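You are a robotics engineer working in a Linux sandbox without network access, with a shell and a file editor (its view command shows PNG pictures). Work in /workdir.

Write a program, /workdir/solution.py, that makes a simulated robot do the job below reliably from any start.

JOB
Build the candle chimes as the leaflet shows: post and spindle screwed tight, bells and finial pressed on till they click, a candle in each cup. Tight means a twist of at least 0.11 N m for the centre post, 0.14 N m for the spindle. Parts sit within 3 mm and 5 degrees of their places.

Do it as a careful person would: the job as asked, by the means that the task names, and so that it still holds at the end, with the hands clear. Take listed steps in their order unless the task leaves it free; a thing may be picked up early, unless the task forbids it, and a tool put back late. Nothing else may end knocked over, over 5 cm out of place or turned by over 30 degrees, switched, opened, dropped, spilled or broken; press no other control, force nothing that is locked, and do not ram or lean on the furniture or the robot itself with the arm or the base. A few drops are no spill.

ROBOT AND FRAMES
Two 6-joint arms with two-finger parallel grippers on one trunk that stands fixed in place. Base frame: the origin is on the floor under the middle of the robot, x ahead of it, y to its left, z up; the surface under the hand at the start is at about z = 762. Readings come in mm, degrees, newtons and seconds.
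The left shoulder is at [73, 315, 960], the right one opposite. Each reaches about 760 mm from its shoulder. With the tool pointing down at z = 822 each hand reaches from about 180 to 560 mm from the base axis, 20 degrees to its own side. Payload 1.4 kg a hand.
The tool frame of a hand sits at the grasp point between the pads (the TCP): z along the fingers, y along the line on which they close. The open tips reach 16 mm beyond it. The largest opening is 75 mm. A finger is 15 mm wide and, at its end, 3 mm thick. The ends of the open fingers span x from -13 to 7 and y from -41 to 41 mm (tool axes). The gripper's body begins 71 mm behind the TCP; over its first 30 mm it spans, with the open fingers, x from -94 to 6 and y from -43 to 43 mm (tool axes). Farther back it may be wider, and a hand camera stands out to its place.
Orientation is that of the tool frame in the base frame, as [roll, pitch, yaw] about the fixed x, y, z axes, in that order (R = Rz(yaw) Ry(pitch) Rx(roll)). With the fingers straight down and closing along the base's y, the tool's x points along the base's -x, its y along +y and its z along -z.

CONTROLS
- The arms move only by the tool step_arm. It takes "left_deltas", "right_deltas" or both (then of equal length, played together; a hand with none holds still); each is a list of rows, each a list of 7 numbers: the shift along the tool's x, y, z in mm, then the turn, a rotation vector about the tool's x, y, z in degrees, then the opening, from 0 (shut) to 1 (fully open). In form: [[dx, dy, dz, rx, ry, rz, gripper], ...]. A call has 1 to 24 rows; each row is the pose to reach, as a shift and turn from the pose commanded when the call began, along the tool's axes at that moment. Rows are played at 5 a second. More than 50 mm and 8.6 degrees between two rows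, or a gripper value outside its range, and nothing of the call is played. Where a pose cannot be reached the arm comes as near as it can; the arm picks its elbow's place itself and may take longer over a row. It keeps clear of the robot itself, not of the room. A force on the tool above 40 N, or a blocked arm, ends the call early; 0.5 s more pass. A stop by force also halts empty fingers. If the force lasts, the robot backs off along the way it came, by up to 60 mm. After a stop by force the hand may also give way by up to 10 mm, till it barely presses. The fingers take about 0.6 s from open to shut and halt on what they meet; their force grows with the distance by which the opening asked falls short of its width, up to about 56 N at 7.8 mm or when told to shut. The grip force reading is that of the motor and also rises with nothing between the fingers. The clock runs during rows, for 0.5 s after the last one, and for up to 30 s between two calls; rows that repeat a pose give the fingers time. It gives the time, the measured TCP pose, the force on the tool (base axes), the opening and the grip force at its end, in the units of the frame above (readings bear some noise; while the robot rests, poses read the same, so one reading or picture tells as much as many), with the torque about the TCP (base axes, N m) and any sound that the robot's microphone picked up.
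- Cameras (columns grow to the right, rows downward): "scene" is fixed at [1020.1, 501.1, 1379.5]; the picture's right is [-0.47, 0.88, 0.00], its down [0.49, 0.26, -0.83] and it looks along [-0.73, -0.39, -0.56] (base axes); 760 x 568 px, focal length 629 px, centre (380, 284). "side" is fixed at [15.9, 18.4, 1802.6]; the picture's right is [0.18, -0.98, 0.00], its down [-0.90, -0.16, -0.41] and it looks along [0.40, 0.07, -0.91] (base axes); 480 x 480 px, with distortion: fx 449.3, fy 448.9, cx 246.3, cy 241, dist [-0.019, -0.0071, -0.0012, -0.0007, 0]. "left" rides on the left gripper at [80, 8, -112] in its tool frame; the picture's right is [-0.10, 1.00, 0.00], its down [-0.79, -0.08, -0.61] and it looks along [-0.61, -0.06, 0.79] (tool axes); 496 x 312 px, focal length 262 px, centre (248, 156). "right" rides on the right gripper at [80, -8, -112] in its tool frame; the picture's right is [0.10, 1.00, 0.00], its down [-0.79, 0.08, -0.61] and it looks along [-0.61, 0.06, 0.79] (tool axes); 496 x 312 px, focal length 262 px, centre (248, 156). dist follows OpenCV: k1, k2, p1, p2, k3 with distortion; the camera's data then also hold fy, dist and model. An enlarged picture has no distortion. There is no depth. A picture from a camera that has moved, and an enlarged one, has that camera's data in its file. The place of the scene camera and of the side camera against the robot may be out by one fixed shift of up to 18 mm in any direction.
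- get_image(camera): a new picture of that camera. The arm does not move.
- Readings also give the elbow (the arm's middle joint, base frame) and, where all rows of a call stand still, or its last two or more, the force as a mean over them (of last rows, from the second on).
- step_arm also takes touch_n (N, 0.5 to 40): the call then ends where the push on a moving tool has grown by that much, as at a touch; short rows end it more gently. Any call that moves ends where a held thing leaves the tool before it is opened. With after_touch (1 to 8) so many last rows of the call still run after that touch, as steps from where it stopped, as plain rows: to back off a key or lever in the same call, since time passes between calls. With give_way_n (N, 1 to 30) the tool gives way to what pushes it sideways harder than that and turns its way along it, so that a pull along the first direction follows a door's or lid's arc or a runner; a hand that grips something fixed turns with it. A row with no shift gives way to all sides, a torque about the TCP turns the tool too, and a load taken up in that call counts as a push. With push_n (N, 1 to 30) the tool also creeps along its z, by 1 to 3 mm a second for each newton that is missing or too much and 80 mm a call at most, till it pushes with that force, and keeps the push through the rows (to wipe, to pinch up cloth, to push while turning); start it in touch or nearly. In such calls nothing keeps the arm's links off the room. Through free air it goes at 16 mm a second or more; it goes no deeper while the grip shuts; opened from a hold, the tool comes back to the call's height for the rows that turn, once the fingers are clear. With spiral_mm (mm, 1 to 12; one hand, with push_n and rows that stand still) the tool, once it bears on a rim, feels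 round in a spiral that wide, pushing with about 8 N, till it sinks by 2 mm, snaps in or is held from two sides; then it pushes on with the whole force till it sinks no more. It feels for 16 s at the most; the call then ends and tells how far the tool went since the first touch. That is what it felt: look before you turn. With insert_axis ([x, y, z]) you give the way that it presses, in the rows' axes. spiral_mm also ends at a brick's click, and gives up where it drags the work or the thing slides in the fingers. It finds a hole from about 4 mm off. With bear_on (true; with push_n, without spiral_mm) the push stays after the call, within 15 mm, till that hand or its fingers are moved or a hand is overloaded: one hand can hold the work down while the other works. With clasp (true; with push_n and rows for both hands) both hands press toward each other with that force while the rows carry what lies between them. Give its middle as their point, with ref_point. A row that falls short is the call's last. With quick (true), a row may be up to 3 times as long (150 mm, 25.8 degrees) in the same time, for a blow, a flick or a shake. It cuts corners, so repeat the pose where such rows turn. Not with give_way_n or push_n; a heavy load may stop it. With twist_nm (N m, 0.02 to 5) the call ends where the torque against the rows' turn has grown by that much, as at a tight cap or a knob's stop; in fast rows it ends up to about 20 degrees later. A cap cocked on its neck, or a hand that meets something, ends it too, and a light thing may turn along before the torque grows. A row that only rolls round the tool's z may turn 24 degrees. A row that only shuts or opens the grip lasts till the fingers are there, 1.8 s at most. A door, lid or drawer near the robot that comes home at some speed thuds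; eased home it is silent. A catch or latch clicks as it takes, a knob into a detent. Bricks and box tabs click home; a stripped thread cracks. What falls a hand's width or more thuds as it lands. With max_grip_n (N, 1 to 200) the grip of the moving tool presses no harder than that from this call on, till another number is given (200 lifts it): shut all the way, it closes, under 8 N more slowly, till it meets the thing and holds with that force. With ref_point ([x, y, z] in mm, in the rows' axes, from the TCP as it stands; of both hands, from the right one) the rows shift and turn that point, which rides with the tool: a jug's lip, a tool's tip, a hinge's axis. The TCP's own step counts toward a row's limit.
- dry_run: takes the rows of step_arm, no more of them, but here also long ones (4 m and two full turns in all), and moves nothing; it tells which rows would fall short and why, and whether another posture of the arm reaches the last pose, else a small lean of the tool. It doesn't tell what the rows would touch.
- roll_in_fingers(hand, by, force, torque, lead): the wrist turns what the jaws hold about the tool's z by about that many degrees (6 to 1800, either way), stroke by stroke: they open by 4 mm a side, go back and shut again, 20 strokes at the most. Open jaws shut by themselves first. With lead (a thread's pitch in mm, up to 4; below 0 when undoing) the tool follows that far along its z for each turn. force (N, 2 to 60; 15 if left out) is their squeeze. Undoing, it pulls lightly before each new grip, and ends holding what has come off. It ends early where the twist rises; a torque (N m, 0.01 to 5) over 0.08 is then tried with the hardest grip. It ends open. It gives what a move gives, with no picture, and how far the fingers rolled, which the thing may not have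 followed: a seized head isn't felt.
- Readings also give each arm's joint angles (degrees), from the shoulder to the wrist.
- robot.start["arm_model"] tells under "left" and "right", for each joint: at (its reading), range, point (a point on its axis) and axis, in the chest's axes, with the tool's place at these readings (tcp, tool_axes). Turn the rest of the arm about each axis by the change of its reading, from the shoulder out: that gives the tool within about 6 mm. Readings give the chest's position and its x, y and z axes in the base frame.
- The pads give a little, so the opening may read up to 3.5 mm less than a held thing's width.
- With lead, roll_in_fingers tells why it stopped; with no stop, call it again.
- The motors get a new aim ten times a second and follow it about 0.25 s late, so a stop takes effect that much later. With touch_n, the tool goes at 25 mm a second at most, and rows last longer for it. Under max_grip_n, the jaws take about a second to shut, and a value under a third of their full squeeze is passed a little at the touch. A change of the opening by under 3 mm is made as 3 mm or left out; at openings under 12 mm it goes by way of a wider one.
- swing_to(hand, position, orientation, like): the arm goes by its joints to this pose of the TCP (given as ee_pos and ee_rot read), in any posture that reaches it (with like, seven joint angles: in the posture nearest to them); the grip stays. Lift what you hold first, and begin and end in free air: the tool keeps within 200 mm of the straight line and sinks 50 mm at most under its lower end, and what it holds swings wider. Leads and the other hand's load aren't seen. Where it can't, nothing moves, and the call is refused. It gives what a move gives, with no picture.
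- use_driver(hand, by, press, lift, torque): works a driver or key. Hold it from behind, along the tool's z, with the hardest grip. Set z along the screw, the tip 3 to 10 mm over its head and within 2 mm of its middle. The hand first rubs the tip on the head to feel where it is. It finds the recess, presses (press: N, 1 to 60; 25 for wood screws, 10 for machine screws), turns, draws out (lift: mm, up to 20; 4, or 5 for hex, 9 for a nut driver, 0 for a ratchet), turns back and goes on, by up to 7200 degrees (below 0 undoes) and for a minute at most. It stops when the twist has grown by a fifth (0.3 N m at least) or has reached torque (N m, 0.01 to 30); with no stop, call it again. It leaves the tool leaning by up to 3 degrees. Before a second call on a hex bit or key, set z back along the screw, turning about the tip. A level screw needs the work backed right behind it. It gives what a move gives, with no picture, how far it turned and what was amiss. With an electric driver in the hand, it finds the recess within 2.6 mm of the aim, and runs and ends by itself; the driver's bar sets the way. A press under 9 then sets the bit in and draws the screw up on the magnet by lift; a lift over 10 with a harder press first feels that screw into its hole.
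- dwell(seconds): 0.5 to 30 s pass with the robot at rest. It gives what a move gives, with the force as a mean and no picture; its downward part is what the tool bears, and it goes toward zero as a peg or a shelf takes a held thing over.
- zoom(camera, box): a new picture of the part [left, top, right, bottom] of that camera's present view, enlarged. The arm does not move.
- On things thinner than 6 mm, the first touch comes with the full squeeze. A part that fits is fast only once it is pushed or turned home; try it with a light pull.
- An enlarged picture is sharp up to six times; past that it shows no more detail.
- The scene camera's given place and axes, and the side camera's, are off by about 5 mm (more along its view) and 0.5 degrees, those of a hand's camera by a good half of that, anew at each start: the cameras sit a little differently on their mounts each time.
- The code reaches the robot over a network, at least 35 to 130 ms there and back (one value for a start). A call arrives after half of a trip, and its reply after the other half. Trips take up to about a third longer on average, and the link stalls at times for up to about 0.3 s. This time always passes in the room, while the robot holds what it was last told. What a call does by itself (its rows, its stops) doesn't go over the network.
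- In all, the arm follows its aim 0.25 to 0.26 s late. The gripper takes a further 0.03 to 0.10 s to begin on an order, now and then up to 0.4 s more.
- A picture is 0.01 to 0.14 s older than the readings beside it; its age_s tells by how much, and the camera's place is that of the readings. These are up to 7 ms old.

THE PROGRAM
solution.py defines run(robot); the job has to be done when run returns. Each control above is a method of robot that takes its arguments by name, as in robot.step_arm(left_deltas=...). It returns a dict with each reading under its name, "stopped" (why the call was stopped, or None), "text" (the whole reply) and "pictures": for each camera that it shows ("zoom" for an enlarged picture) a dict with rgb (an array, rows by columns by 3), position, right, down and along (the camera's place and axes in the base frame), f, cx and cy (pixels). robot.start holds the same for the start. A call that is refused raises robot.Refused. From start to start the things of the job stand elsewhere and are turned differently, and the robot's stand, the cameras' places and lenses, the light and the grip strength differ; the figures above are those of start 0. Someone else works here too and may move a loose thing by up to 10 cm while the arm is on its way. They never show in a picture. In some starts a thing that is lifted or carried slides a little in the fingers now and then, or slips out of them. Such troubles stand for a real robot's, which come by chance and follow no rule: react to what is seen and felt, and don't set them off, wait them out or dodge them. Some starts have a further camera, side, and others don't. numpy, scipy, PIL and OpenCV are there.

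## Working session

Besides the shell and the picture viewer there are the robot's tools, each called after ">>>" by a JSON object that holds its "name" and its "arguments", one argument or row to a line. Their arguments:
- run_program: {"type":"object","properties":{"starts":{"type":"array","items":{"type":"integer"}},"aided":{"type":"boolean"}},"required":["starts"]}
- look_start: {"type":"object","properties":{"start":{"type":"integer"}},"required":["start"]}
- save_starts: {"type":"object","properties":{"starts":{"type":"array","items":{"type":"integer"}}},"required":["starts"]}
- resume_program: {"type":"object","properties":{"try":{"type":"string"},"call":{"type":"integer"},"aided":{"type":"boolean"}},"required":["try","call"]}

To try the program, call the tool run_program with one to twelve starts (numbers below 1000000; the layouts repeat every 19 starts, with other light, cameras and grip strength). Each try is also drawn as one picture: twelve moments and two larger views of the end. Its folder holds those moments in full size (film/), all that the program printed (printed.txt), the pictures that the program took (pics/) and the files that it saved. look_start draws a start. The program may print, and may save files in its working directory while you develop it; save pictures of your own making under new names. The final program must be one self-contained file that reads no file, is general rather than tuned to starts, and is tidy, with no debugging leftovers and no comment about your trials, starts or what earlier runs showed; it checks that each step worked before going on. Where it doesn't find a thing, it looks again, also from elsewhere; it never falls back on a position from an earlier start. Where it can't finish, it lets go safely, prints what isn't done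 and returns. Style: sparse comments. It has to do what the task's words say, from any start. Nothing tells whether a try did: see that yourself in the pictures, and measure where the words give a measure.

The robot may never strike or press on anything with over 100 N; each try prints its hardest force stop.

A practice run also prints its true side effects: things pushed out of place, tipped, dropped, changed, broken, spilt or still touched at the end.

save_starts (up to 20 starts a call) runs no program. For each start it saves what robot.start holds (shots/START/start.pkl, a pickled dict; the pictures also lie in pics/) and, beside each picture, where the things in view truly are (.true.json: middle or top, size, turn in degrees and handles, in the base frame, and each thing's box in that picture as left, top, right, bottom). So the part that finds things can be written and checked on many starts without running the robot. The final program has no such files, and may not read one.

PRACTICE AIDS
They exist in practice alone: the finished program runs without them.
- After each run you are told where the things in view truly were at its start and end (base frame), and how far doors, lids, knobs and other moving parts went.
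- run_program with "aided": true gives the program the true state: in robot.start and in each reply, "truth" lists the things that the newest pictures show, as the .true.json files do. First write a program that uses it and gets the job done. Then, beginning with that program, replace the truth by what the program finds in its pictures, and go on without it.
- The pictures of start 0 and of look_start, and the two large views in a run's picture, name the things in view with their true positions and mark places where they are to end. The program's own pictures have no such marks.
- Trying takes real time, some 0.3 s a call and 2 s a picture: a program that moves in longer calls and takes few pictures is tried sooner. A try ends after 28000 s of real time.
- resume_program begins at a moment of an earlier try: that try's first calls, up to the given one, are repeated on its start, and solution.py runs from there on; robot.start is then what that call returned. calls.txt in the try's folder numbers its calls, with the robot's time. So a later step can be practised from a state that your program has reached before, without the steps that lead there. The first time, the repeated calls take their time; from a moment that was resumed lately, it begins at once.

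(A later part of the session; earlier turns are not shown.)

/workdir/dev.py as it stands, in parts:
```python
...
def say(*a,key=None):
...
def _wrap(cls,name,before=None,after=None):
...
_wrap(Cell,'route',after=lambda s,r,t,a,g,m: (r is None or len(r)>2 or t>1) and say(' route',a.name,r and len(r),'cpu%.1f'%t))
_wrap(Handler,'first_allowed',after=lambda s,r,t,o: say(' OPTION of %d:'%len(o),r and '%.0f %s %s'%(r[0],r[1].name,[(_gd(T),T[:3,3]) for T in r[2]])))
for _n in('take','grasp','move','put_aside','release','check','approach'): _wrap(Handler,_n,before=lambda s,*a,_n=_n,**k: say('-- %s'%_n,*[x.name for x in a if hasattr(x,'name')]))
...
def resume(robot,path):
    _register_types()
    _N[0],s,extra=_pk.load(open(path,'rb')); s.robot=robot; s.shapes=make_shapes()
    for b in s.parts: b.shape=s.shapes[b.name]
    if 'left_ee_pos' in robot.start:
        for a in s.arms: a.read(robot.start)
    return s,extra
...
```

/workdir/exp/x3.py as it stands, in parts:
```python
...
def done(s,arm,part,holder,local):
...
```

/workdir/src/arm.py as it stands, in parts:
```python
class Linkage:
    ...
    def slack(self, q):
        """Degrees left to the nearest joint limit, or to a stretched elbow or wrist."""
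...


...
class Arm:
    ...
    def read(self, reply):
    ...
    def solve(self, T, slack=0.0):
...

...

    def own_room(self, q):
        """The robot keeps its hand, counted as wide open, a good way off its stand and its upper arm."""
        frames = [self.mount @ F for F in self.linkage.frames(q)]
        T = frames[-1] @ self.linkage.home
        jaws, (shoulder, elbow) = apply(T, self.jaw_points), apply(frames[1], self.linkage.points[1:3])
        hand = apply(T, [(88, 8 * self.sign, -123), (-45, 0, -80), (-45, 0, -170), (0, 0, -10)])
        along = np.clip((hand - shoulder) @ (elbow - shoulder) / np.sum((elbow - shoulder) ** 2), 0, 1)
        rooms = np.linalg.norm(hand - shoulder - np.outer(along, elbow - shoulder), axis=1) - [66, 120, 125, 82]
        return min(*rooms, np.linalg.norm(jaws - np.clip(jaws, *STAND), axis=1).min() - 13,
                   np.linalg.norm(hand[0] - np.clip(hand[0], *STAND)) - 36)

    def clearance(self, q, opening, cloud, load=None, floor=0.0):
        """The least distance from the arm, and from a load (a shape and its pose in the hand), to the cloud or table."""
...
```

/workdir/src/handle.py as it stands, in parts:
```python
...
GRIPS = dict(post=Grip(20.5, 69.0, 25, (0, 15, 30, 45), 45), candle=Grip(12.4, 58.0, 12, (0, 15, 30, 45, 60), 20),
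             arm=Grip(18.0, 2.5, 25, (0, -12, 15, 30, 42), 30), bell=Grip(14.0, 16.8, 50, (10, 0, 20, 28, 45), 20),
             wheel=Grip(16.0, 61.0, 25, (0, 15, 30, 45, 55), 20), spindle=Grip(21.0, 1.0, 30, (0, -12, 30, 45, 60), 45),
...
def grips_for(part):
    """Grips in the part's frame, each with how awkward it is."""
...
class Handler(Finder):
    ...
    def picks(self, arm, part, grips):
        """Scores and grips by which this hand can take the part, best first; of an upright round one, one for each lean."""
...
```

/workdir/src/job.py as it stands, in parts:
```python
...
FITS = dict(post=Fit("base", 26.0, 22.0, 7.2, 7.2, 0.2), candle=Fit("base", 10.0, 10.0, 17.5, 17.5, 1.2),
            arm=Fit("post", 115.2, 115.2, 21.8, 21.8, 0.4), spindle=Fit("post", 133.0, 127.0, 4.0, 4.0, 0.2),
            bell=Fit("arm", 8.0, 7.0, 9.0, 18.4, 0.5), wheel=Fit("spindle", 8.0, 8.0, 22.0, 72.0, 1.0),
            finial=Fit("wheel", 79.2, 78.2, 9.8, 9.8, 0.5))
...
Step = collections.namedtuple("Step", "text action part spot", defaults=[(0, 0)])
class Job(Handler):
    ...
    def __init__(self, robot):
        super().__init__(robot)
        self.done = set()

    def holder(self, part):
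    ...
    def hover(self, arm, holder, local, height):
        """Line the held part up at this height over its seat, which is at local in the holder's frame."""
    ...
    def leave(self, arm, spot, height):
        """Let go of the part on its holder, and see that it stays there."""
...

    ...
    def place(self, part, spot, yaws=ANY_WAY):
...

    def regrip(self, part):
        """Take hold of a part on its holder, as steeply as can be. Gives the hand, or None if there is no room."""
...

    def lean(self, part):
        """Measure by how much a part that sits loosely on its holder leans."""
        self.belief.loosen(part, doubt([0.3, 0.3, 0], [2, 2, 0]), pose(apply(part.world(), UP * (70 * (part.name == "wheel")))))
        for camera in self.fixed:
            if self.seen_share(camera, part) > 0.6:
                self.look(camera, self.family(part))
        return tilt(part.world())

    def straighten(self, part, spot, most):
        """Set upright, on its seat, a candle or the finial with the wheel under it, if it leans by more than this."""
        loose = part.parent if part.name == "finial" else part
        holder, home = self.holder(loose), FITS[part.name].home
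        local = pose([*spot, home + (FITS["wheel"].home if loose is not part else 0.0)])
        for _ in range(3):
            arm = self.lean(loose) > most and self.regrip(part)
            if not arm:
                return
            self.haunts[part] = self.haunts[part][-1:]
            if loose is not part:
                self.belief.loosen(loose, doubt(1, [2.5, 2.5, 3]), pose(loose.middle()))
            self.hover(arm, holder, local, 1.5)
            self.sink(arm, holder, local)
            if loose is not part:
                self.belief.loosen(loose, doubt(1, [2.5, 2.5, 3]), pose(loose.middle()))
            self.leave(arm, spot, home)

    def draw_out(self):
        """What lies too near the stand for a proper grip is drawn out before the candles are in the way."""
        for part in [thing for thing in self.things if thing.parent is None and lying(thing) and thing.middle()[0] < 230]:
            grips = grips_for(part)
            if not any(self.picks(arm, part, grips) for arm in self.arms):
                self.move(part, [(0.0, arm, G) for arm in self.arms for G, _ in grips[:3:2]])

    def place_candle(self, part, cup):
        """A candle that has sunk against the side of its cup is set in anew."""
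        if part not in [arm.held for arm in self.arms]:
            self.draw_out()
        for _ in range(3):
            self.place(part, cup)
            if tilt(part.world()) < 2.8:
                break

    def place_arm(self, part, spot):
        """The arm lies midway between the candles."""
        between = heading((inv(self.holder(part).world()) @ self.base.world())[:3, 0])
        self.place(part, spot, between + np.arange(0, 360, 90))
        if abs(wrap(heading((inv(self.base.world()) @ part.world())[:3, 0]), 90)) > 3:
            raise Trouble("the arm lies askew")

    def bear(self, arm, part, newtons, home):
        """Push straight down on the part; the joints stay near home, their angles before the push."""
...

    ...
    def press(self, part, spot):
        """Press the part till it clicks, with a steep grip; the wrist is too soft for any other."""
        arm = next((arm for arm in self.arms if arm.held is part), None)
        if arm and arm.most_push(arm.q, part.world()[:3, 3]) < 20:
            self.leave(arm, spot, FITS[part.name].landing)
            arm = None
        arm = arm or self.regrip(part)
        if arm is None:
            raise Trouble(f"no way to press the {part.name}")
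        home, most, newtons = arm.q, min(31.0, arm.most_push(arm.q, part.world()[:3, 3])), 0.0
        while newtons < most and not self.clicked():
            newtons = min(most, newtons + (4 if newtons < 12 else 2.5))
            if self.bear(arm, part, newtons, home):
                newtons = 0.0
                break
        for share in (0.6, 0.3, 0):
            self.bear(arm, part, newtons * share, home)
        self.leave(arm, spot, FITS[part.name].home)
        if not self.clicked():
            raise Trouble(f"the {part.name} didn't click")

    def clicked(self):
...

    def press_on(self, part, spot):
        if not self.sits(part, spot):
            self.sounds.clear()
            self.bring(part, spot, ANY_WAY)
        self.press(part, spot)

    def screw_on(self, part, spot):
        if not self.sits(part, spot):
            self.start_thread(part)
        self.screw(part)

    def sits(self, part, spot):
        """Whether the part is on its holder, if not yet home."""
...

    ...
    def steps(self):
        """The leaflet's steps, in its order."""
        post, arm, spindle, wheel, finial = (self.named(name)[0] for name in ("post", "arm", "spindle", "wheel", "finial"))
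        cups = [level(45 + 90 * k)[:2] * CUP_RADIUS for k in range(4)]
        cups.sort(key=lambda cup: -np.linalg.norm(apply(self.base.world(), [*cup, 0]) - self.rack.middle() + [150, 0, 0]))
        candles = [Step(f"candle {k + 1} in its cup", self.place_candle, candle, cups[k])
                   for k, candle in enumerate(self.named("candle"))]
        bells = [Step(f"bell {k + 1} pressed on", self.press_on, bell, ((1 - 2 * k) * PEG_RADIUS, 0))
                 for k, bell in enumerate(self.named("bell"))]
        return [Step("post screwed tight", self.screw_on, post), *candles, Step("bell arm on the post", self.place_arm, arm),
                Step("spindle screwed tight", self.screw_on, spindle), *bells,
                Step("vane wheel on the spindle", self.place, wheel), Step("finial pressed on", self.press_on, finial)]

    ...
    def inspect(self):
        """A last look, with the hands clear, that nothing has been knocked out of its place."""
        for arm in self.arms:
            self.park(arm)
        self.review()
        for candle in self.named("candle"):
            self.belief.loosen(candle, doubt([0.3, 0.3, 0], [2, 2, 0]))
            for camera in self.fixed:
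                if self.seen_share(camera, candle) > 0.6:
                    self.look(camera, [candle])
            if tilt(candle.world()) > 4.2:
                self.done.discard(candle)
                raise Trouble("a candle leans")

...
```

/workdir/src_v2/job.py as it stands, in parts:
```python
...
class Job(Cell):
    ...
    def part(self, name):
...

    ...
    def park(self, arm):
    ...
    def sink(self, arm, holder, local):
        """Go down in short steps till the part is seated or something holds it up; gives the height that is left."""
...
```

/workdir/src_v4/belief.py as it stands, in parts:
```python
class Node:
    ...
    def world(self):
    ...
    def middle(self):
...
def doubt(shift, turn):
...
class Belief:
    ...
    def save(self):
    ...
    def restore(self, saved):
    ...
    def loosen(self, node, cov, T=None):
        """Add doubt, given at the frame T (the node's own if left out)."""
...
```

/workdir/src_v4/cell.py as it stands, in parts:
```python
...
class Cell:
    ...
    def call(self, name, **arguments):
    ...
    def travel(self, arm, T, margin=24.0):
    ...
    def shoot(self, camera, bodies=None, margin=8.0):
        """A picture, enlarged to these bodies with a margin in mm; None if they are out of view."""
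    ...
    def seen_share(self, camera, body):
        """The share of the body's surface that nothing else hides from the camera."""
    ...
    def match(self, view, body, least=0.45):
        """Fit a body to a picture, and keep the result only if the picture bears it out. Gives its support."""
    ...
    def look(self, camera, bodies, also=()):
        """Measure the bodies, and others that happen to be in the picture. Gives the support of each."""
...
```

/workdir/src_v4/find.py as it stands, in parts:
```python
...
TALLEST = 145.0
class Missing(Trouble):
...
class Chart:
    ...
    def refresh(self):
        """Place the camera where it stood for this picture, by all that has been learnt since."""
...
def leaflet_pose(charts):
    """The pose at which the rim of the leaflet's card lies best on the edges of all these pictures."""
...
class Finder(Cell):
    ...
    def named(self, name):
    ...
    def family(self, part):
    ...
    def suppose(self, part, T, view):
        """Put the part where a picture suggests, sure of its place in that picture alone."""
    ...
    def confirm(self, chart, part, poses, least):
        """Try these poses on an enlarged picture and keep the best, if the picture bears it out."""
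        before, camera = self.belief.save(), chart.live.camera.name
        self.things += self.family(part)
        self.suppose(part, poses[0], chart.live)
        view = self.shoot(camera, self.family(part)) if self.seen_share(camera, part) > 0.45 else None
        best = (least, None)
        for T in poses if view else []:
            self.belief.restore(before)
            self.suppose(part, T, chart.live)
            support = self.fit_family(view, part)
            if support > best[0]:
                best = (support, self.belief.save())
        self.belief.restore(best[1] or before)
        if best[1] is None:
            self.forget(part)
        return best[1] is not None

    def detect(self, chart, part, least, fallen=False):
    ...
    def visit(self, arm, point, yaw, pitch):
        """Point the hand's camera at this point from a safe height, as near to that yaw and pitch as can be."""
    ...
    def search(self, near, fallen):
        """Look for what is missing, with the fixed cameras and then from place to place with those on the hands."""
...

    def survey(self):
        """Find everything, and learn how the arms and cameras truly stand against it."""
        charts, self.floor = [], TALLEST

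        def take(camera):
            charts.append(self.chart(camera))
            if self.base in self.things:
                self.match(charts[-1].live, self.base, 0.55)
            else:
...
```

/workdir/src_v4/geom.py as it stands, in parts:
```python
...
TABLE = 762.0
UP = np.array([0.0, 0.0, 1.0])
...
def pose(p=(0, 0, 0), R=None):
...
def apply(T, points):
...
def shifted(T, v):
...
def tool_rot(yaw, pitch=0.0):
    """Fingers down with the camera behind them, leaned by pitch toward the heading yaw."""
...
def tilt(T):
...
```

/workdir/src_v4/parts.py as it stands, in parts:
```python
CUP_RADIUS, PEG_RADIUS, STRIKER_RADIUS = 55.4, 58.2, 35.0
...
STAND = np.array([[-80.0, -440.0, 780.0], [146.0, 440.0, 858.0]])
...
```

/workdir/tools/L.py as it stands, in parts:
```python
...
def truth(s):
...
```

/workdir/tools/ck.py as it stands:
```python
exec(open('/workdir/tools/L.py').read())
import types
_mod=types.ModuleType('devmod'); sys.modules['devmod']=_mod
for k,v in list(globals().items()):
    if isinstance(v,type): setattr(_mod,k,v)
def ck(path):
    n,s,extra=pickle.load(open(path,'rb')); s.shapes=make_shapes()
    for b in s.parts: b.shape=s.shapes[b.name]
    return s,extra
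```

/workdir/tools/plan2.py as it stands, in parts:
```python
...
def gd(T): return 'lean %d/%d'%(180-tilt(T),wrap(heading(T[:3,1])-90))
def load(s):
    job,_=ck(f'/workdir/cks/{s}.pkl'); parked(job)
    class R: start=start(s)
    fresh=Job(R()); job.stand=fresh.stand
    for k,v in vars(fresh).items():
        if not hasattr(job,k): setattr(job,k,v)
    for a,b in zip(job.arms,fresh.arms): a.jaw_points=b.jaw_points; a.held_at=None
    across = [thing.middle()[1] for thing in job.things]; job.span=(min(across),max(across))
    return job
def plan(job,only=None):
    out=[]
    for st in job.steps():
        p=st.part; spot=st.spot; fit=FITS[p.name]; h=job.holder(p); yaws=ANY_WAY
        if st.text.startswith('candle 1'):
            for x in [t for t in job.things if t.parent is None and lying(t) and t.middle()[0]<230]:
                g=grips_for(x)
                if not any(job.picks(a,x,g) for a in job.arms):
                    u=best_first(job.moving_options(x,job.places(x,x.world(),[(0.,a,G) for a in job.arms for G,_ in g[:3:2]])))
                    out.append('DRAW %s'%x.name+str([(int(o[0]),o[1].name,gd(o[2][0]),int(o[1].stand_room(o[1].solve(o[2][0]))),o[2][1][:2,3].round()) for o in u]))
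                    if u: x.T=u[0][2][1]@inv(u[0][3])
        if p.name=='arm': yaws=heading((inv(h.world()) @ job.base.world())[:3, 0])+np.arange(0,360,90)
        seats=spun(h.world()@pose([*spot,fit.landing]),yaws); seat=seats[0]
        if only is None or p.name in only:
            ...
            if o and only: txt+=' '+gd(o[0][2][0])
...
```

```bash
cd /workdir && cat > tools/sub.py <<'P'
def sub(path, old, new, n=1):
    s=open(path).read(); assert s.count(old)==n,(path,old[:60],s.count(old)); open(path,'w').write(s.replace(old,new))
def cut(path, a, b, new):
    s=open(path).read(); i=s.index(a); j=s.index(b,i) if b else len(s); open(path,'w').write(s[:i]+new+s[j:])
P
python3 - <<'P'
exec(open('/workdir/tools/sub.py').read())
cut('src/job.py','    def lean(self, part):','    def draw_out','''    def lean(self, part):
        """Measure by how much a part that sits loosely on its holder leans."""
        pivot = apply(part.world(), UP * FITS["wheel"].over * (part.name == "wheel"))
        self.belief.loosen(part, doubt([0.3, 0.3, 0], [2, 2, 0]), pose(pivot))
        for camera in self.fixed:
            if self.seen_share(camera, part) > 0.6:
                self.look(camera, self.family(part))
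        return tilt(part.world())

    def straighten(self, part, spot, most):
        """While a candle, or the wheel under the finial, leans by more than this, set it upright on its seat."""
        loose = part.parent if part.name == "finial" else part
        holder, local = self.holder(loose), pose([*spot, sum(FITS[p.name].home for p in {part, loose})])
        for _ in range(3):
            arm = self.lean(loose) > most and self.regrip(part)
            if not arm:
                return
            self.belief.loosen(loose, doubt(1, [2.5, 2.5, 3]), pose(loose.middle()))
            with contextlib.suppress(Trouble):
                self.hover(arm, holder, local, 1.5)
                self.sink(arm, holder, local)
            self.belief.loosen(loose, doubt(1, [2.5, 2.5, 3]), pose(loose.middle()))
            self.leave(arm, spot, FITS[part.name].home)

''')
cut('src/job.py','    def place_candle','    def place_arm','''    def place_candle(self, part, cup):
        if not any(arm.held for arm in self.arms):
            self.draw_out()
        if not self.sits(part, cup):
            self.place(part, cup)
        self.cups[part] = cup
        self.straighten(part, cup, 2.0)

    def place_wheel(self, part, spot):
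        """Once the wheel is on, it bars the way to the candles."""
        for candle, cup in [] if any(arm.held for arm in self.arms) else self.cups.items():
            self.straighten(candle, cup, 2.6)
        self.place(part, spot)

''')
sub('src/job.py','''        self.done = set()
''','''        self.done, self.cups = set(), {}
''')
sub('src/job.py','''        while newtons < most and not self.clicked():
            newtons = min(most, newtons + (4 if newtons < 12 else 2.5))
            if self.bear(arm, part, newtons, home):
                newtons = 0.0
                break
        for share in (0.6, 0.3, 0):
            self.bear(arm, part, newtons * share, home)
''','''        with contextlib.suppress(Slipped):
            while newtons < most and not self.clicked():
                newtons = min(most, newtons + (4 if newtons < 12 else 2.5))
                if self.bear(arm, part, newtons, home):
                    newtons = 0.0
                    break
            for share in (0.6, 0.3, 0):
                self.bear(arm, part, newtons * share, home)
''')
sub('src/job.py','''        self.press(part, spot)

''','''        self.press(part, spot)

    def crown(self, part, spot):
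        self.press_on(part, spot)
        self.straighten(part, spot, 1.8)

''')
sub('src/job.py','self.place, wheel), Step("finial pressed on", self.press_on, finial)','self.place_wheel, wheel), Step("finial pressed on", self.crown, finial)')
sub('src/job.py','''        """The leaflet's steps, in its order."""''','''        """The leaflet's steps, in its order. A candle is set toward the outer side of its cup, where it stands truest."""''')
sub('src/job.py','[:2] * CUP_RADIUS for k','[:2] * (CUP_RADIUS + 1.1) for k')
cut('src/job.py','''            self.belief.loosen(candle, doubt([0.3''','''                self.done.discard(candle)''','''            if self.lean(candle) > 4.5:
''')

cut('src/find.py','    def survey(self):',None,'''    def sweep(self, turn):
        """Find everything, and learn how the arms and cameras truly stand against it."""
        charts, self.floor = [], TALLEST

        def take(camera):
            charts.append(self.chart(camera))
            if self.base not in self.things:
                self.detect(charts[-1], self.base, 0.7)
            elif self.seen_share(camera, self.base) > 0.8:
                self.match(charts[-1].live, self.base, 0.6)

        def place_leaflet():
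            for chart in charts:
                chart.refresh()
            self.leaflet.T = leaflet_pose(charts)

        for arm in self.arms:
            self.park(arm)
        for camera in self.fixed[::-1]:
            take(camera)
        for arm in self.arms:
            for x, y, z, pitch in ((230, 130, 990, -4), (250, 90, 1000, 20), (285, 90, 990, 48)):
                self.travel(arm, pose([x, y * arm.sign, z], tool_rot((turn - 15) * arm.sign, pitch)))
                take(arm.name)
            self.park(arm)
        place_leaflet()
        self.things.append(self.leaflet)
        for arm in self.arms:
            if self.base in self.things and self.visit(arm, self.base.middle(), turn, 10):
                take(arm.name)
        for arm in self.arms:
            self.park(arm)
        self.search(np.array([400, 200, TABLE]), turn != 0)
        self.floor, supports = 0.0, []
        for arm in self.arms:
            for yaw, pitch in ((0, 25), (-55, 5), (55, 5)):
                if self.visit(arm, self.base.middle(), yaw, pitch):
                    supports += self.look(arm.name, [self.base], self.things)
        if sum(support is not None and support > 0.6 for support in supports) <= len(supports) / 2:
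            raise Missing("its cameras disagree about the base")
        place_leaflet()
        across = [thing.middle()[1] for thing in self.things]
        self.span = (min(across), max(across))

    def survey(self):
        """Sweep the table, and if that doesn't add up, begin anew with other views."""
        fresh = self.belief.save()
        for turn in (0, 18):
            with contextlib.suppress(Trouble):
                return self.sweep(turn)
            self.belief.restore(fresh)
            self.things = []
            self.call("dwell", seconds=0.5)
        return self.sweep(-18)
''')
sub('src/find.py','''        before, camera = self.belief.save(), chart.live.camera.name
        self.things += self.family(part)
        self.suppose(part, poses[0], chart.live)
        view = self.shoot(camera, self.family(part)) if self.seen_share(camera, part) > 0.45 else None
''','''        before, camera, share = self.belief.save(), chart.live.camera.name, 0.45 if self.things else 0.8
        self.things += self.family(part)
        self.suppose(part, poses[0], chart.live)
        view = self.shoot(camera, self.family(part)) if self.seen_share(camera, part) > share else None
''')
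sub('dev.py',"_wrap(Handler,'first_allowed',after=lambda s,r,t,o: say(' OPTION of %d:'%len(o),","_wrap(Job,'lean',after=lambda s,r,t,p: say(' LEAN',p.name,'%.1f'%r))\n_wrap(Finder,'sweep',before=lambda s,t: say('SWEEP',t))\n_wrap(Handler,'choose',after=lambda s,r,t,*o: say(' OPTION cpu%.0f:'%t,")
sub('dev.py',"    for b in s.parts: b.shape=s.shapes[b.name]\n","    for b in s.parts: b.shape=s.shapes[b.name]\n    vars(s).setdefault('cups',{}); [vars(a).setdefault('refused',[]) for a in s.arms]\n")
sub('tools/plan2.py','stand_room','own_room',2)
sub('tools/plan2.py','a.held_at=None','a.held_at=None; a.refused=[]')
P
echo 'UNTIL=99' > exp/cfg.py; ./mk.sh dev.py exp/cfg.py; export OMP_NUM_THREADS=1 OPENBLAS_NUM_THREADS=1; cat tools/L.py | head -20; (time python3 tools/plan2.py 0,1,2,3,4,5,6,7,8,9) > /tmp/p1.txt 2>&1 & (time python3 tools/plan2.py 10,11,12,13,14,15,16,17,18) > /tmp/p2.txt 2>&1; wait; cat /tmp/p1.txt /tmp/p2.txt
```

```text
import pickle, json, sys, glob, os, time
ORDER=open('/workdir/order.txt').read().split()
for f in ORDER:
    if os.path.exists(f'/workdir/src/{f}.py'): exec(compile(open(f'/workdir/src/{f}.py').read(),f'/workdir/src/{f}.py','exec'))
np.set_printoptions(suppress=True,linewidth=200,precision=2)
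sys.path.insert(0,'/workdir/tools')
from mont import mont
def start(s): return pickle.load(open(f'/workdir/shots/{s}/start.pkl','rb'))
def truth(s):
    t={}
    for f in glob.glob(f'/workdir/shots/{s}/pics/*.true.json'):
        for o in json.load(open(f))['things']: t[(o['name'],tuple(o['centre']))]=o
    return list(t.values())
def draw(view,traces,s=1):
    im=cv2.resize(view.rgb[...,::-1],None,fx=s,fy=s,interpolation=cv2.INTER_CUBIC).copy()
    for t in traces:
        if t is None or t.view is not view: continue
        uv=view.pixels(apply(t.body.world(),t.local))[0]; a=t.agreement() if hasattr(t,'found') else np.zeros(len(uv))
        for p,k,o in zip(uv,a,t.outer):
            c=((0,255,0) if o else (255,255,0)) if k>.4 else ((0,0,255) if o else (255,0,255))
 0 post 96r; cand 96l; cand 95l; cand 94l; cand 91l; arm 81l; spin 82r; bell 85l; bell 84l; whee 82r; fini 77l
 1 post 97r; cand 97l; cand 93l; cand 95l; cand 92l; arm 80l; spin 84r; bell 73r; bell 87l; whee 83r; fini NONE turn(95) 80l lean 14/53 slant 0 roll 0 stand 170 to [334. 356.] (3s)
 2 post 96r; cand 96l; cand 98l; cand 98l; cand 92l; arm 70r; spin 73r; bell 87l; bell 87l; whee 84r; fini 82l
 3 post 97r; cand 97l; cand 95l; cand 95l; cand 90l; arm 63r turn(28) 75r lean 0/-14 slant 0 roll 0 stand 6 to [ 449. -136.]; spin 72l; bell 86l; bell 86l; whee 83r; fini 83l
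 4 post 97r; cand 97l; cand 94l; cand 96l; cand 88l; arm 83l; spin 76r; bell 87l; bell 86l; whee 82l; fini 79l
 5 post 95r; cand 94l; cand 97l; cand 91l; cand 93l; arm 81l; spin 70r; bell 86l; bell 86l; whee 80r; fini NONE turn(98) 74l lean 10/84 slant 0 roll -9 stand 161 to [286. 297.]
 6 post 96r; cand 94l; cand 91l; cand 96l; cand 91l; arm 80l; spin 87r; bell 87l; bell 85l; whee 82r; fini 53l turn(75) 77l lean 14/-41 slant 0 roll 0 stand 79 to [348. 283.] (4s)
 7 post 97r; cand 92l; cand 86r; cand 92l; cand 91l; arm 79r; spin 84r; bell 83l; bell 86l; whee 84r; fini 84l
 8 post 97l; cand 95l; cand 95l; cand 93l; cand 93l; arm 79l; spin 83l; bell 86l; bell 87l; whee 81r; fini NONE turn(109) 83l lean 0/42 slant 0 roll 0 stand 29 to [252. 490.] (4s)
 9 post 94r; cand 92l; cand 92l; cand 94l; cand 92l; arm 81r; spin NONE turn(100) 79l lean 14/-68 slant 0 roll 0 stand 162 to [315. 113.] (4s); bell 84l; bell 86l; whee 82r; fini 81l

real	1m29.234s
user	1m26.387s
sys	0m0.298s
10 post 97r; cand 94l; cand 93l; cand 93l; cand 92l; arm 80r; spin 82r; bell 70l; bell 87l; whee 81l; fini NONE turn(93) 78l lean 15/-38 slant 0 roll 0 stand 160 to [499. 230.] (4s)
11 post 97r; DRAW spindle[(16, 'right', 'lean 10/19', 9, array([ 320., -108.])), (16, 'right', 'lean 0/3', 13, array([ 267., -105.])), (16, 'left', 'lean 0/3', 12, array([ 287., -132.])), (14, 'left', 'lean 15/19', 4, array([ 339., -133.])), (10, 'right', 'lean 10/3', 14, array([ 268., -105.])), (10, 'left', 'lean 15/3', 18, array([ 302., -136.])), (9, 'left', 'lean 17/19', 4, array([325., -79.])), (9, 'left', 'lean 10/3', 14, array([ 287., -134.])), (6, 'right', 'lean 17/3', 24, array([ 322., -119.])), (4, 'right', 'lean 10/19', 1, array([ 318., -110.]))]; cand 99l; cand 98l; cand 98l; cand 89l; arm NONE turn(12) NONE; spin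 81r; bell 85l; bell 77l; whee 82l; fini 77l
12 post 97r; cand 91r; cand 94l; cand 93l; cand 92l; arm 81r; spin 84r; bell 87l; bell 84l; whee 82l; fini 82l
13 post 97r; cand 96l; cand 96l; cand 94l; cand 92l; arm 82l; spin NONE turn(115) 83r lean 15/14 slant 0 roll 0 stand 25 to [ 292. -268.] (5s); bell 87l; bell 86l; whee 82r; fini 68l
14 post 94r; cand 89l; cand 95l; cand 90l; cand 93l; arm 78l; spin 82r; bell 86l; bell 86l; whee 80l; fini 77l
15 post 97r; cand 95l; cand 96l; cand 92l; cand 92l; arm 82r; spin 63r turn(70) 86r lean 0/-65 slant 0 roll 0 stand 123 to [ 319. -163.] (5s); bell 85r; bell 86l; whee 83r; fini 82l
16 post 96r; cand 74l; cand 93l; cand 94l; cand 92l; arm 78l; spin 77l; bell 84l; bell 86r; whee 82r; fini 82l
17 post 93r; cand 92l; cand 56l; cand 93l; cand 89l; arm 79l; spin 73l; bell 82l; bell 87l; whee 81l; fini 64l turn(108) 84l lean 0/9 slant 0 roll 0 stand 132 to [393. 377.] (4s)
18 post 97r; cand 97l; cand 98l; cand 96l; cand 93l; arm 68l; spin NONE turn(99) 81r lean 14/64 slant 0 roll 0 stand 126 to [ 402. -190.] (5s); bell 85l; bell 87l; whee 83l; fini 76r

real	1m27.871s
user	1m25.550s
sys	0m0.222s
```

```bash
cd /workdir && export OMP_NUM_THREADS=1 OPENBLAS_NUM_THREADS=1; cat > /tmp/a.py <<'P'
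__name__='x'
exec(open('/workdir/tools/plan2.py').read())
job=load(11); p=job.named('arm')[0]
print([(o['name'],o['centre'],o['yaw']) for o in truth(11)])
print(p.world())
def parts(arm,q):
    frames = [arm.mount @ F for F in arm.linkage.frames(q)]
    T = frames[-1] @ arm.linkage.home
    jaws, (shoulder, elbow) = apply(T, arm.jaw_points), apply(frames[1], arm.linkage.points[1:3])
    hand = apply(T, [(88, 8 * arm.sign, -123), (-45, 0, -80), (-45, 0, -170), (0, 0, -10)])
    along = np.clip((hand - shoulder) @ (elbow - shoulder) / np.sum((elbow - shoulder) ** 2), 0, 1)
    rooms = np.linalg.norm(hand - shoulder - np.outer(along, elbow - shoulder), axis=1) - [66, 120, 125, 82]
    return np.r_[rooms, np.linalg.norm(jaws - np.clip(jaws, *STAND), axis=1).min() - 13,np.linalg.norm(hand[0] - np.clip(hand[0], *STAND)) - 36].round()
for arm in job.arms:
    cloud=job.cloud(arm,alone=True)
    for G,aw in grips_for(p):
        T=p.world()@G; q=arm.solve(T,-5); q2=arm.solve(shifted(T,UP*45),-5)
        if q is None or q2 is None: continue
        r=parts(arm,q); r2=parts(arm,q2)
        if min(r.min(),r2.min())>-25: print(arm.name,gd(T),'slack %d %d'%(arm.linkage.slack(q),arm.linkage.slack(q2)),r,r2,'%.0f'%arm.clearance(q,40,cloud,floor=-6))
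P
python3 /tmp/a.py; grep -n "arm\b" runs/023_start11/log.txt | grep -v "@" | head -30; grep -n "dry_run\|OPTION\|TROUBLE" runs/023_start11/log.txt | cut -c1-260 | head -40
```

```text
[('chime base', [303.0, 69.0, 779.0], 87.0), ('chime candle', [380.0, 358.0, 818.0], -90.0), ('chime candle', [380.0, 313.0, 818.0], -90.0), ('chime candle', [380.0, 268.0, 818.0], -90.0), ('chime candle', [380.0, 223.0, 818.0], -90.0), ('bell arm', [202.0, -241.0, 775.0], -100.0), ('vane wheel', [335.0, -252.0, 806.0], 162.0), ('centre post', [269.0, -97.0, 830.0], -62.0), ('spindle', [176.0, -49.0, 773.0], -147.0), ('bell', [232.0, 199.0, 777.0], -149.0), ('bell', [219.0, 347.0, 777.0], -105.0), ('flame finial', [453.0, 270.0, 771.0], 84.0), ('candle rack', [380.0, 290.0, 775.0], -90.0), ('leaflet', [585.0, -163.0, 895.0], -73.0)]
[[   0.16   -0.99   -0.    204.8 ]
 [   0.99    0.16    0.   -241.56]
 [   0.     -0.      1.    762.  ]
 [   0.      0.      0.      1.  ]]
left lean 11/50 slack -3 -3 [303. 219. 158. 323.  -8.  40.] [296. 202. 149. 304.  -1.  85.] -8
left lean 29/-129 slack 33 26 [261. 232. 167. 320. -13. 108.] [240. 217. 159. 299.  -7. 113.] -13
left lean 29/-99 slack 51 48 [259. 266. 184. 356. -13.  42.] [241. 257. 179. 342. -12.  49.] -13
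left lean 41/-129 slack 31 31 [305. 251. 181. 348. -13. 116.] [290. 241. 176. 334.  -3. 116.] -13
left lean 41/-99 slack 48 48 [308. 284. 195. 388. -13.  44.] [294. 280. 193. 379. -13.  45.] -13
right lean 0/80 slack 13 18 [ 70.  68.  38. 131. -13.  31.] [59. 49. 41. 97. -9. 68.] -13
right lean 0/110 slack 10 15 [110.  50.  18. 129. -13.  69.] [102.  29.  23.  96. -13.  96.] -13
right lean 0/140 slack 5 11 [142.  32.  -4. 130. -13. 102.] [135.   8.   2.  97. -13. 123.] -13
right lean 0/-99 slack 4 10 [140.  33.  -5. 135. -13.  48.] [132.   9.   0. 101. -13.  80.] -13
right lean 0/-69 slack 9 15 [106.  49.  17. 131. -13.  21.] [99. 28. 22. 99. -5. 64.] -13
right lean 0/-39 slack 13 18 [ 64.  66.  37. 130.  -4.  17.] [55. 47. 41. 97.  4. 62.] -4
right lean 0/-9 slack 16 21 [ 22.  78.  50. 129.  23.  17.] [ 7. 60. 53. 96. 24. 62.] 3
right lean 0/20 slack 17 22 [  1.  82.  55. 128.  15.  17.] [-20.  64.  57.  95.  18.  62.] 1
right lean 0/50 slack 17 21 [ 25.  78.  51. 128. -10.  16.] [11. 60. 54. 94. -1. 61.] -10
right lean 11/80 slack 21 25 [ 65.  84.  64. 131. -13.  48.] [59. 64. 62. 98. -7. 86.] -14
right lean 12/110 slack 13 17 [ 96.  60.  33. 129. -13.  71.] [ 92.  38.  34.  96. -13. 104.] -13
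right lean 12/140 slack 3 9 [121.  37.  -6. 130. -13.  90.] [117.  10.  -5.  97. -13. 118.] -13
right lean 12/-99 slack 2 7 [117.  37.  -9. 134. -13.  56.] [113.  10.  -8. 101. -13.  92.] -13
right lean 11/-69 slack 12 17 [ 90.  59.  31. 132. -12.  41.] [87. 37. 31. 99. -2. 83.] -12
right lean 11/-39 slack 21 25 [ 58.  81.  62. 131.   8.  35.] [53. 61. 61. 98. 10. 80.] -7
right lean 11/-9 slack 26 30 [ 28.  96.  80. 130.  25.  34.] [20. 78. 78. 97. 25. 79.] -7
right lean 11/20 slack 28 32 [ 16. 101.  87. 129.  20.  34.] [ 7. 84. 84. 96. 20. 79.] -5
right lean 11/50 slack 27 30 [ 32.  97.  81. 129.  -0.  37.] [25. 78. 79. 96.  4. 81.] -0
right lean 15/80 slack 6 12 [ 86.  50.   9. 129. -13.   9.] [ 68.  31.  16.  95. -12.  41.] -13
right lean 14/110 slack 9 15 [132.  40.  11. 128. -13.  68.] [118.  21.  19.  95. -12.  86.] -13
right lean 14/140 slack -1 -1 [170.  32.  14. 130. -13. 118.] [158.  12.  20.  97.  -9. 130.] -13
right lean 15/-69 slack 9 15 [130.  41.  13. 130. -13.  -8.] [116.  21.  20.  97.  -9.  35.] -13
right lean 15/-39 slack 7 13 [ 82.  49.  10. 128. -13. -10.] [64. 30. 18. 95. -5. 35.] -13
right lean 15/-9 slack 5 11 [ 34.  54.   9. 127.   4. -10.] [ 6. 37. 16. 93. 13. 36.] -10
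right lean 15/50 slack 4 11 [ 37.  54.   8. 126. -13. -11.] [ 9. 37. 16. 92. -8. 34.] -13
right lean 30/80 slack 2 8 [111.  38.  -8. 130. -13.  -1.] [ 85.  18.  -3.  95. -13.  10.] -13
right lean 29/110 slack 10 10 [157.  38.  19. 130. -13.  73.] [138.  20.  23.  96.  -7.  77.] -13
right lean 42/80 slack 2 7 [134.  33.  -9. 132. -13.  -3.] [103.  12.  -9.  98. -13.  -3.] -13
38: guess arm 0.88 at [ 206.2 -241.7  762. ] cpu0.5 
40: confirm arm True [ 206.4 -242.6  775.2] 
66:BELIEF base 304,70,778 y87 t0; leaflet 592,-160,894 y-73 t0; rack 380,291,775 y90 t0; candle 381,224,817 y90 t0; candle 380,269,818 y90 t0; candle 380,314,818 y90 t0; candle 380,359,818 y90 t0; wheel 338,-251,806 y42 t0; post 271,-97,830 y2 t0; arm 205,-241,775 y80 t0; spindle 177,-49,772 y172 t89; finial 454,272,771 y-93 t95; bell 232,200,776 y0 t0; bell 218,348,777 y0 t0; 
125:  #90 dry_run left hand would fall short: row 6 (row 6: joint 6 at its end (1 is at the shoulder); short by 40.0 mm and 132.0 degrees; another posture of the arm reaches the last pose) 
240:BELIEF base 304,70,778 y87 t0; leaflet 592,-160,894 y-73 t0; rack 379,292,775 y90 t0; candle 380,224,817 y90 t0; candle 379,269,818 y90 t0; candle 379,315,818 y90 t0; candle 379,359,818 y90 t0; wheel 338,-250,806 y42 t0; post 304,70,852 y-33 t0; arm 205,-241,775 y80 t0; spindle 177,-49,772 y170 t89; finial 453,273,770 y-95 t95; bell 231,200,776 y0 t0; bell 218,348,777 y0 t0; 
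296:    TRUE base 303,69,779 y87 t0 f762; candle 380,358,818 y-90 t0 f768; candle 380,313,818 y-90 t0 f768; candle 380,268,818 y-90 t0 f768; candle 380,223,818 y-90 t0 f768; arm 202,-241,775 y-100 t0 f762; wheel 335,-252,806 y162 t0 f762; post 303,69,853 y-57 t0 f784; spindle 251,-103,772 y-175 t90 f758; bell 232,199,777 y-149 t0 f762; bell 219,347,777 y-105 t0 f762; finial 453,270,771 y84 t95 f760; rack 380,290,775 y-90 t0 f762; leaflet 585,-163,895 y-73 t0 f762; 
297:BELIEF base 304,70,778 y87 t0; leaflet 592,-160,894 y-73 t0; rack 380,292,775 y90 t0; candle 380,224,817 y90 t0; candle 380,269,818 y90 t0; candle 379,314,818 y90 t0; candle 379,359,818 y90 t0; wheel 338,-251,806 y42 t0; post 304,70,852 y-33 t0; arm 205,-241,775 y80 t0; finial 453,273,770 y-95 t95; bell 232,200,776 y0 t0; bell 218,348,777 y0 t0; spindle 253,-102,773 y-80 t88; 
350:BELIEF base 302,70,778 y87 t0; leaflet 592,-160,894 y-73 t0; rack 377,293,775 y90 t0; candle 340,29,821 y48 t0; candle 377,270,817 y90 t0; candle 377,315,818 y90 t0; candle 377,360,818 y90 t0; wheel 337,-250,806 y42 t0; post 302,71,852 y-33 t0; arm 204,-240,775 y80 t0; finial 451,274,770 y-96 t95; bell 230,200,776 y0 t0; bell 215,349,777 y0 t0; spindle 252,-101,772 y-45 t89; 
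409:BELIEF base 301,71,778 y87 t0; leaflet 592,-160,894 y-73 t0; rack 376,293,774 y90 t0; candle 339,30,822 y48 t0; candle 261,34,822 y8 t0; candle 375,316,817 y90 t0; candle 375,361,818 y90 t0; wheel 336,-249,806 y42 t0; post 301,71,852 y-32 t0; arm 203,-240,775 y80 t0; finial 449,275,770 y-96 t95; bell 228,201,776 y0 t0; bell 214,349,777 y0 t0; spindle 251,-101,772 y-40 t89; 
469:BELIEF base 301,71,778 y87 t0; leaflet 592,-160,894 y-73 t0; rack 375,293,774 y90 t0; candle 338,30,822 y48 t0; candle 261,34,822 y8 t0; candle 342,109,822 y106 t1; candle 374,361,818 y90 t0; wheel 336,-249,806 y42 t0; post 301,71,853 y-32 t0; arm 203,-240,775 y80 t0; finial 448,275,770 y-96 t94; bell 228,201,776 y0 t0; bell 213,349,777 y0 t0; spindle 251,-101,772 y-36 t89; 
526:BELIEF base 301,71,778 y87 t0; leaflet 592,-160,894 y-73 t0; rack 375,293,774 y90 t0; candle 338,30,822 y48 t0; candle 261,34,822 y8 t0; candle 342,109,822 y106 t1; candle 263,112,822 y147 t0; wheel 336,-249,806 y42 t0; post 301,71,852 y-33 t0; arm 203,-240,775 y80 t0; finial 449,275,770 y-96 t94; bell 228,201,776 y0 t0; bell 213,349,777 y0 t0; spindle 251,-101,772 y-35 t89; 
528:STEP 5 bell arm on the post 
529:-- take arm 
531:-- move arm 
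533:  #410 dry_run right hand would fall short: row 6 (row 6: joint 6 at its end (1 is at the shoulder); short by 37.0 mm and 129.0 degrees; another posture of the arm reaches the last pose) 
535:-- grasp right arm 
536:-- approach right arm 
538:  #414 t530 R10 277.5mm 61.5d g42 > 223.7 -254.7 842.9 F1,0,1 M0.03 op42.2 sq0  {'right hand out of reach, approached as far as the arm can': "row 8 (row 8: the arm would meet the robot's body; short by 19.0 mm and 4.0 degrees)"} 
540:TROUBLE Trouble('the arm was stopped on its way') t531 #415 travel:1006 <approach:1632 <grasp:1654 <lift:1671 <move:1720 <take:1707 <bring:1828 <place:1854 <place_arm:1875 <perform:2078 <build:2107 
544:    TRUE base 303,69,779 y87 t0 f762; candle 267,110,822 y-36 t0 f772; candle 346,107,822 y-72 t3 f772; candle 263,32,822 y-172 t0 f772; candle 340,27,822 y-133 t0 f772; arm 202,-241,775 y-100 t0 f762; wheel 335,-252,806 y162 t0 f762; post 303,69,853 y-57 t0 f784; spindle 251,-103,772 y-175 t90 f758; bell 232,199,777 y-149 t0 f762; bell 219,347,777 y-105 t0 f762; finial 453,270,771 y84 t95 f760; rack 379,290,775 y-90 t0 f762; leaflet 585,-163,895 y-73 t0 f762; 
545:BELIEF base 301,71,778 y87 t0; leaflet 592,-160,894 y-73 t0; rack 375,293,774 y90 t0; candle 338,30,822 y48 t0; candle 261,34,822 y8 t0; candle 342,109,822 y106 t1; candle 263,112,822 y147 t0; wheel 336,-249,806 y42 t0; post 301,71,852 y-33 t0; arm 203,-240,775 y80 t0; finial 449,275,770 y-96 t94; bell 228,201,776 y0 t0; bell 213,349,777 y0 t0; spindle 251,-101,772 y-35 t89; 
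546:STEP 5 bell arm on the post 
547:-- take arm 
549:-- move arm 
550:  #419 dry_run right hand would fall short: row 2, 3, 4, 5, 6 (row 2: the arm would meet the robot's body; short by 8.0 mm and 3.0 degrees; another posture of the arm reaches the last pose) 
551:  #420 dry_run right hand would fall short: row 1, 2, 3, 4, 5, 6 (row 1: the arm would meet the robot's body; short by 4.0 mm and 0.0 degrees; another posture of the arm reaches the last pose) 
553:-- grasp right arm 
554:-- approach right arm 
557:-- check right arm 
583:-- check right arm 
71: OPTION of 8: 98 right [('lean 15 toward 47', array([269.2, -99.6, 848. ])), ('lean 15 toward 53', array([302.3,  67.6, 874. ]))] 
125:  #90 dry_run left hand would fall short: row 6 (row 6: joint 6 at its end (1 is at the shoulder); short by 40.0 mm and 132.0 degrees; another posture of the arm reaches the last pose) 
245: OPTION of 10: 17 right [('lean 10 toward 19', array([187.1, -19.8, 784. ])), ('lean 10 toward -221', array([ 319.9, -107.7,  784. ]))] 
263:TROUBLE Slipped('the spindle has slipped') t324 #215 command:880 <play:904 <rise:1013 <lift:1672 <move:1720 <draw_out:1861 <place_candle:1866 <perform:2078 <build:2107 
293:TROUBLE Trouble('the spindle lies otherwise') t345 #235 check:1610 <put_aside:1739 <recover:2033 <build:2102 
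302: OPTION of 7: 100 left [('lean 0 toward -10', array([378.9, 225.1, 842. ])), ('lean 0 toward -53', array([341. ,  30.7, 846.2]))] 
354: OPTION of 7: 99 left [('lean 0 toward -9', array([376.3, 271. , 841.9])), ('lean 0 toward -92', array([262.1,  35.1, 846.2]))] 
413: OPTION of 6: 99 left [('lean 0 toward -9', array([374.4, 316.6, 842. ])), ('lean 0 toward 8', array([341.1, 108.8, 846.2]))] 
473: OPTION of 5: 90 left [('lean 0 toward 11', array([372.8, 361.3, 842. ])), ('lean 0 toward 68', array([263.1, 111. , 846.2]))] 
530: OPTION of 0: None 
533:  #410 dry_run right hand would fall short: row 6 (row 6: joint 6 at its end (1 is at the shoulder); short by 37.0 mm and 129.0 degrees; another posture of the arm reaches the last pose) 
534: OPTION of 3: 73 right [('lean 0 toward 21', array([ 201.9, -241. ,  783.5])), ('lean 0 toward -9', array([ 348.5, -101.1,  783.5]))] 
540:TROUBLE Trouble('the arm was stopped on its way') t531 #415 travel:1006 <approach:1632 <grasp:1654 <lift:1671 <move:1720 <take:1707 <bring:1828 <place:1854 <place_arm:1875 <perform:2078 <build:2107 
548: OPTION of 0: None 
550:  #419 dry_run right hand would fall short: row 2, 3, 4, 5, 6 (row 2: the arm would meet the robot's body; short by 8.0 mm and 3.0 degrees; another posture of the arm reaches the last pose) 
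551:  #420 dry_run right hand would fall short: row 1, 2, 3, 4, 5, 6 (row 1: the arm would meet the robot's body; short by 4.0 mm and 0.0 degrees; another posture of the arm reaches the last pose) 
552: OPTION of 3: 67 right [('lean 12 toward 51', array([ 203.4, -240.4,  784.5])), ('lean 12 toward 21', array([ 350.1, -101.3,  784.5]))] 
587: OPTION of 25: 81 right [('lean 30 toward 21', array([ 344.6, -102.2,  784.2])), ('lean 30 toward 58', array([298.6,  67.4, 922. ]))] 
647: OPTION of 1: 60 left [('lean 12 toward -84', array([248.1, -71.4, 781.1])), ('lean 78 toward -75', array([299.1,  81.1, 927.2]))] 
649: OPTION of 10: 80 left [('lean 0 toward -66', array([247.3, -68. , 780. ])), ('lean 0 toward 24', array([ 216.8, -105.5,  780. ]))] 
697: OPTION of 7: 85 right [('lean 22 toward 36', array([ 229. , -168. ,  781.3])), ('lean 68 toward 67', array([298.1,  63.8, 929.6]))] 
947: OPTION of 8: 86 left [('lean 10 toward 0', array([225.6, 201.4, 795.4])), ('lean 10 toward -34', array([304.4, 130.8, 941.2]))] 
1011:  #810 dry_run left hand would fall short: row 6 (row 6: the arm would meet the robot's body; short by 7.0 mm and 1.0 degrees; no clear posture reaches the last pose from here; it does with the tool turned by [-13.0, 7.0, -2.0] degrees about the base axes
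1012: OPTION of 2: 79 left [('lean 0 toward 14', array([212.6, 349.4, 794.9])), ('lean 0 toward -154', array([299.4,  13.8, 940.3]))] 
1019:TROUBLE Trouble('the arm was stopped on its way') t1075 #815 travel:1006 <approach:1632 <grasp:1654 <lift:1671 <take:1711 <bring:1828 <press_on:2002 <perform:2078 <build:2107 
1026:  #818 dry_run left hand would fall short: row 1, 2, 3, 4, 5, 6 (row 1: the arm would meet the robot's body; short by 8.0 mm and 1.0 degrees; no clear posture reaches the last pose from here; it does with the tool turned by [-13.0, 8.0, -2.0] degrees abou
1027: OPTION of 2: 79 left [('lean 0 toward 14', array([212.6, 349.4, 794.9])), ('lean 0 toward -154', array([299.4,  13.8, 940.3]))] 
1033:TROUBLE Trouble('the arm was stopped on its way') t1080 #823 travel:1006 <approach:1632 <grasp:1654 <lift:1671 <take:1711 <bring:1828 <press_on:2002 <perform:2078 <build:2107 
1040:  #826 dry_run left hand would fall short: row 1, 2, 3, 4, 5, 6 (row 1: the arm would meet the robot's body; short by 9.0 mm and 2.0 degrees; no clear posture reaches the last pose from here; it does with the tool turned by [-13.0, 8.0, -2.0] degrees abou
1041:  #827 dry_run left hand would fall short: row 1, 2, 3, 4, 5, 6 (row 1: the arm would meet the robot's body; short by 5.0 mm and 0.0 degrees; another posture of the arm reaches the last pose) 
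1042: OPTION of 2: None 
1044:  #828 dry_run left hand would fall short: row 1, 2, 3, 4, 5, 6 (row 1: the arm would meet the robot's body; short by 5.0 mm and 0.0 degrees; another posture of the arm reaches the last pose) 
1045:  #829 dry_run left hand would fall short: row 1, 2, 3, 4, 5, 6 (row 1: the arm would meet the robot's body; short by 9.0 mm and 2.0 degrees; no clear posture reaches the last pose from here; it does with the tool turned by [-13.0, 8.0, -2.0] degrees abou
1046: OPTION of 2: None 
1047:TROUBLE Trouble('no way to take the bell') t1082 #829 take:1710 <bring:1828 <press_on:2002 <perform:2078 <build:2107 
1054:  #832 dry_run left hand would fall short: row 1, 2, 3, 4, 5, 6 (row 1: the arm would meet the robot's body; short by 9.0 mm and 2.0 degrees; no clear posture reaches the last pose from here; it does with the tool turned by [-13.0, 8.0, -2.0] degrees abou
1055:  #833 dry_run left hand would fall short: row 1, 2, 3, 4, 5, 6 (row 1: the arm would meet the robot's body; short by 5.0 mm and 0.0 degrees; another posture of the arm reaches the last pose) 
1056: OPTION of 2: None 
1058:  #834 dry_run left hand would fall short: row 1, 2, 3, 4, 5, 6 (row 1: the arm would meet the robot's body; short by 5.0 mm and 0.0 degrees; another posture of the arm reaches the last pose) 
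1059:  #835 dry_run left hand would fall short: row 1, 2, 3, 4, 5, 6 (row 1: the arm would meet the robot's body; short by 9.0 mm and 2.0 degrees; no clear posture reaches the last pose from here; it does with the tool turned by [-13.0, 8.0, -2.0] degrees abou
```

```bash
cd /workdir && export OMP_NUM_THREADS=1 OPENBLAS_NUM_THREADS=1; python3 - <<'P'
exec(open('/workdir/tools/sub.py').read())
sub('src/arm.py','[66, 120, 125, 82]','[62, 115, 120, 78]')
sub('src/arm.py','axis=1).min() - 13,','axis=1).min() - 10,')
sub('src/arm.py','*STAND)) - 36)','*STAND)) - 32)')
sub('src/handle.py','(0, -12, 15, 30, 42), 30)','(0, -12, 15, 30, 42), 15)')
P
cat > /tmp/a.py <<'P'
__name__='x'
exec(open('/workdir/tools/plan2.py').read())
job=load(11); p=job.named('arm')[0]
for arm in job.arms:
    print([(int(s),gd(p.world()@G)) for s,G in job.picks(arm,p,grips_for(p))])
P
python3 /tmp/a.py; python3 tools/plan2.py 11,16,17,3,18 arm,candle
```

```text
[]
[(31, 'lean 0/-9'), (29, 'lean 11/50'), (27, 'lean 0/-24')]
11 DRAW spindle[(17, 'right', 'lean 10/19', 12, array([ 270., -108.])), (16, 'left', 'lean 15/19', 7, array([ 339., -133.])), (16, 'right', 'lean 0/3', 17, array([ 267., -105.])), (16, 'left', 'lean 0/3', 16, array([ 287., -132.])), (15, 'right', 'lean 10/19', 4, array([ 318., -110.])), (12, 'left', 'lean 17/19', 7, array([325., -79.])), (11, 'left', 'lean 17/19', 5, array([ 339., -131.])), (10, 'right', 'lean 10/3', 18, array([ 268., -105.])), (10, 'left', 'lean 15/3', 21, array([ 302., -136.])), (6, 'right', 'lean 17/3', 27, array([ 322., -119.]))]; cand 99l lean 0/-9; cand 98l lean 0/-9; cand 98l lean 0/-9; cand 89l lean 0/10; arm NONE turn(10) NONE
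16 cand 74l lean 60/4; cand 93l lean 30/4; cand 94l lean 14/4; cand 92l lean 44/24; arm 79l lean 29/-94
17 cand 92l lean 30/-12; cand 56l lean 59/7; cand 93l lean 44/7; cand 89l lean 44/7; arm 80l lean 30/-76
 3 cand 97l lean 15/-7; cand 95l lean 0/-7; cand 95l lean 0/-67; cand 90l lean 0/12; arm 73r lean 11/30
18 cand 97l lean 15/0; cand 98l lean 0/0; cand 96l lean 0/0; cand 93l lean 0/20; arm 72l lean 12/-40
```

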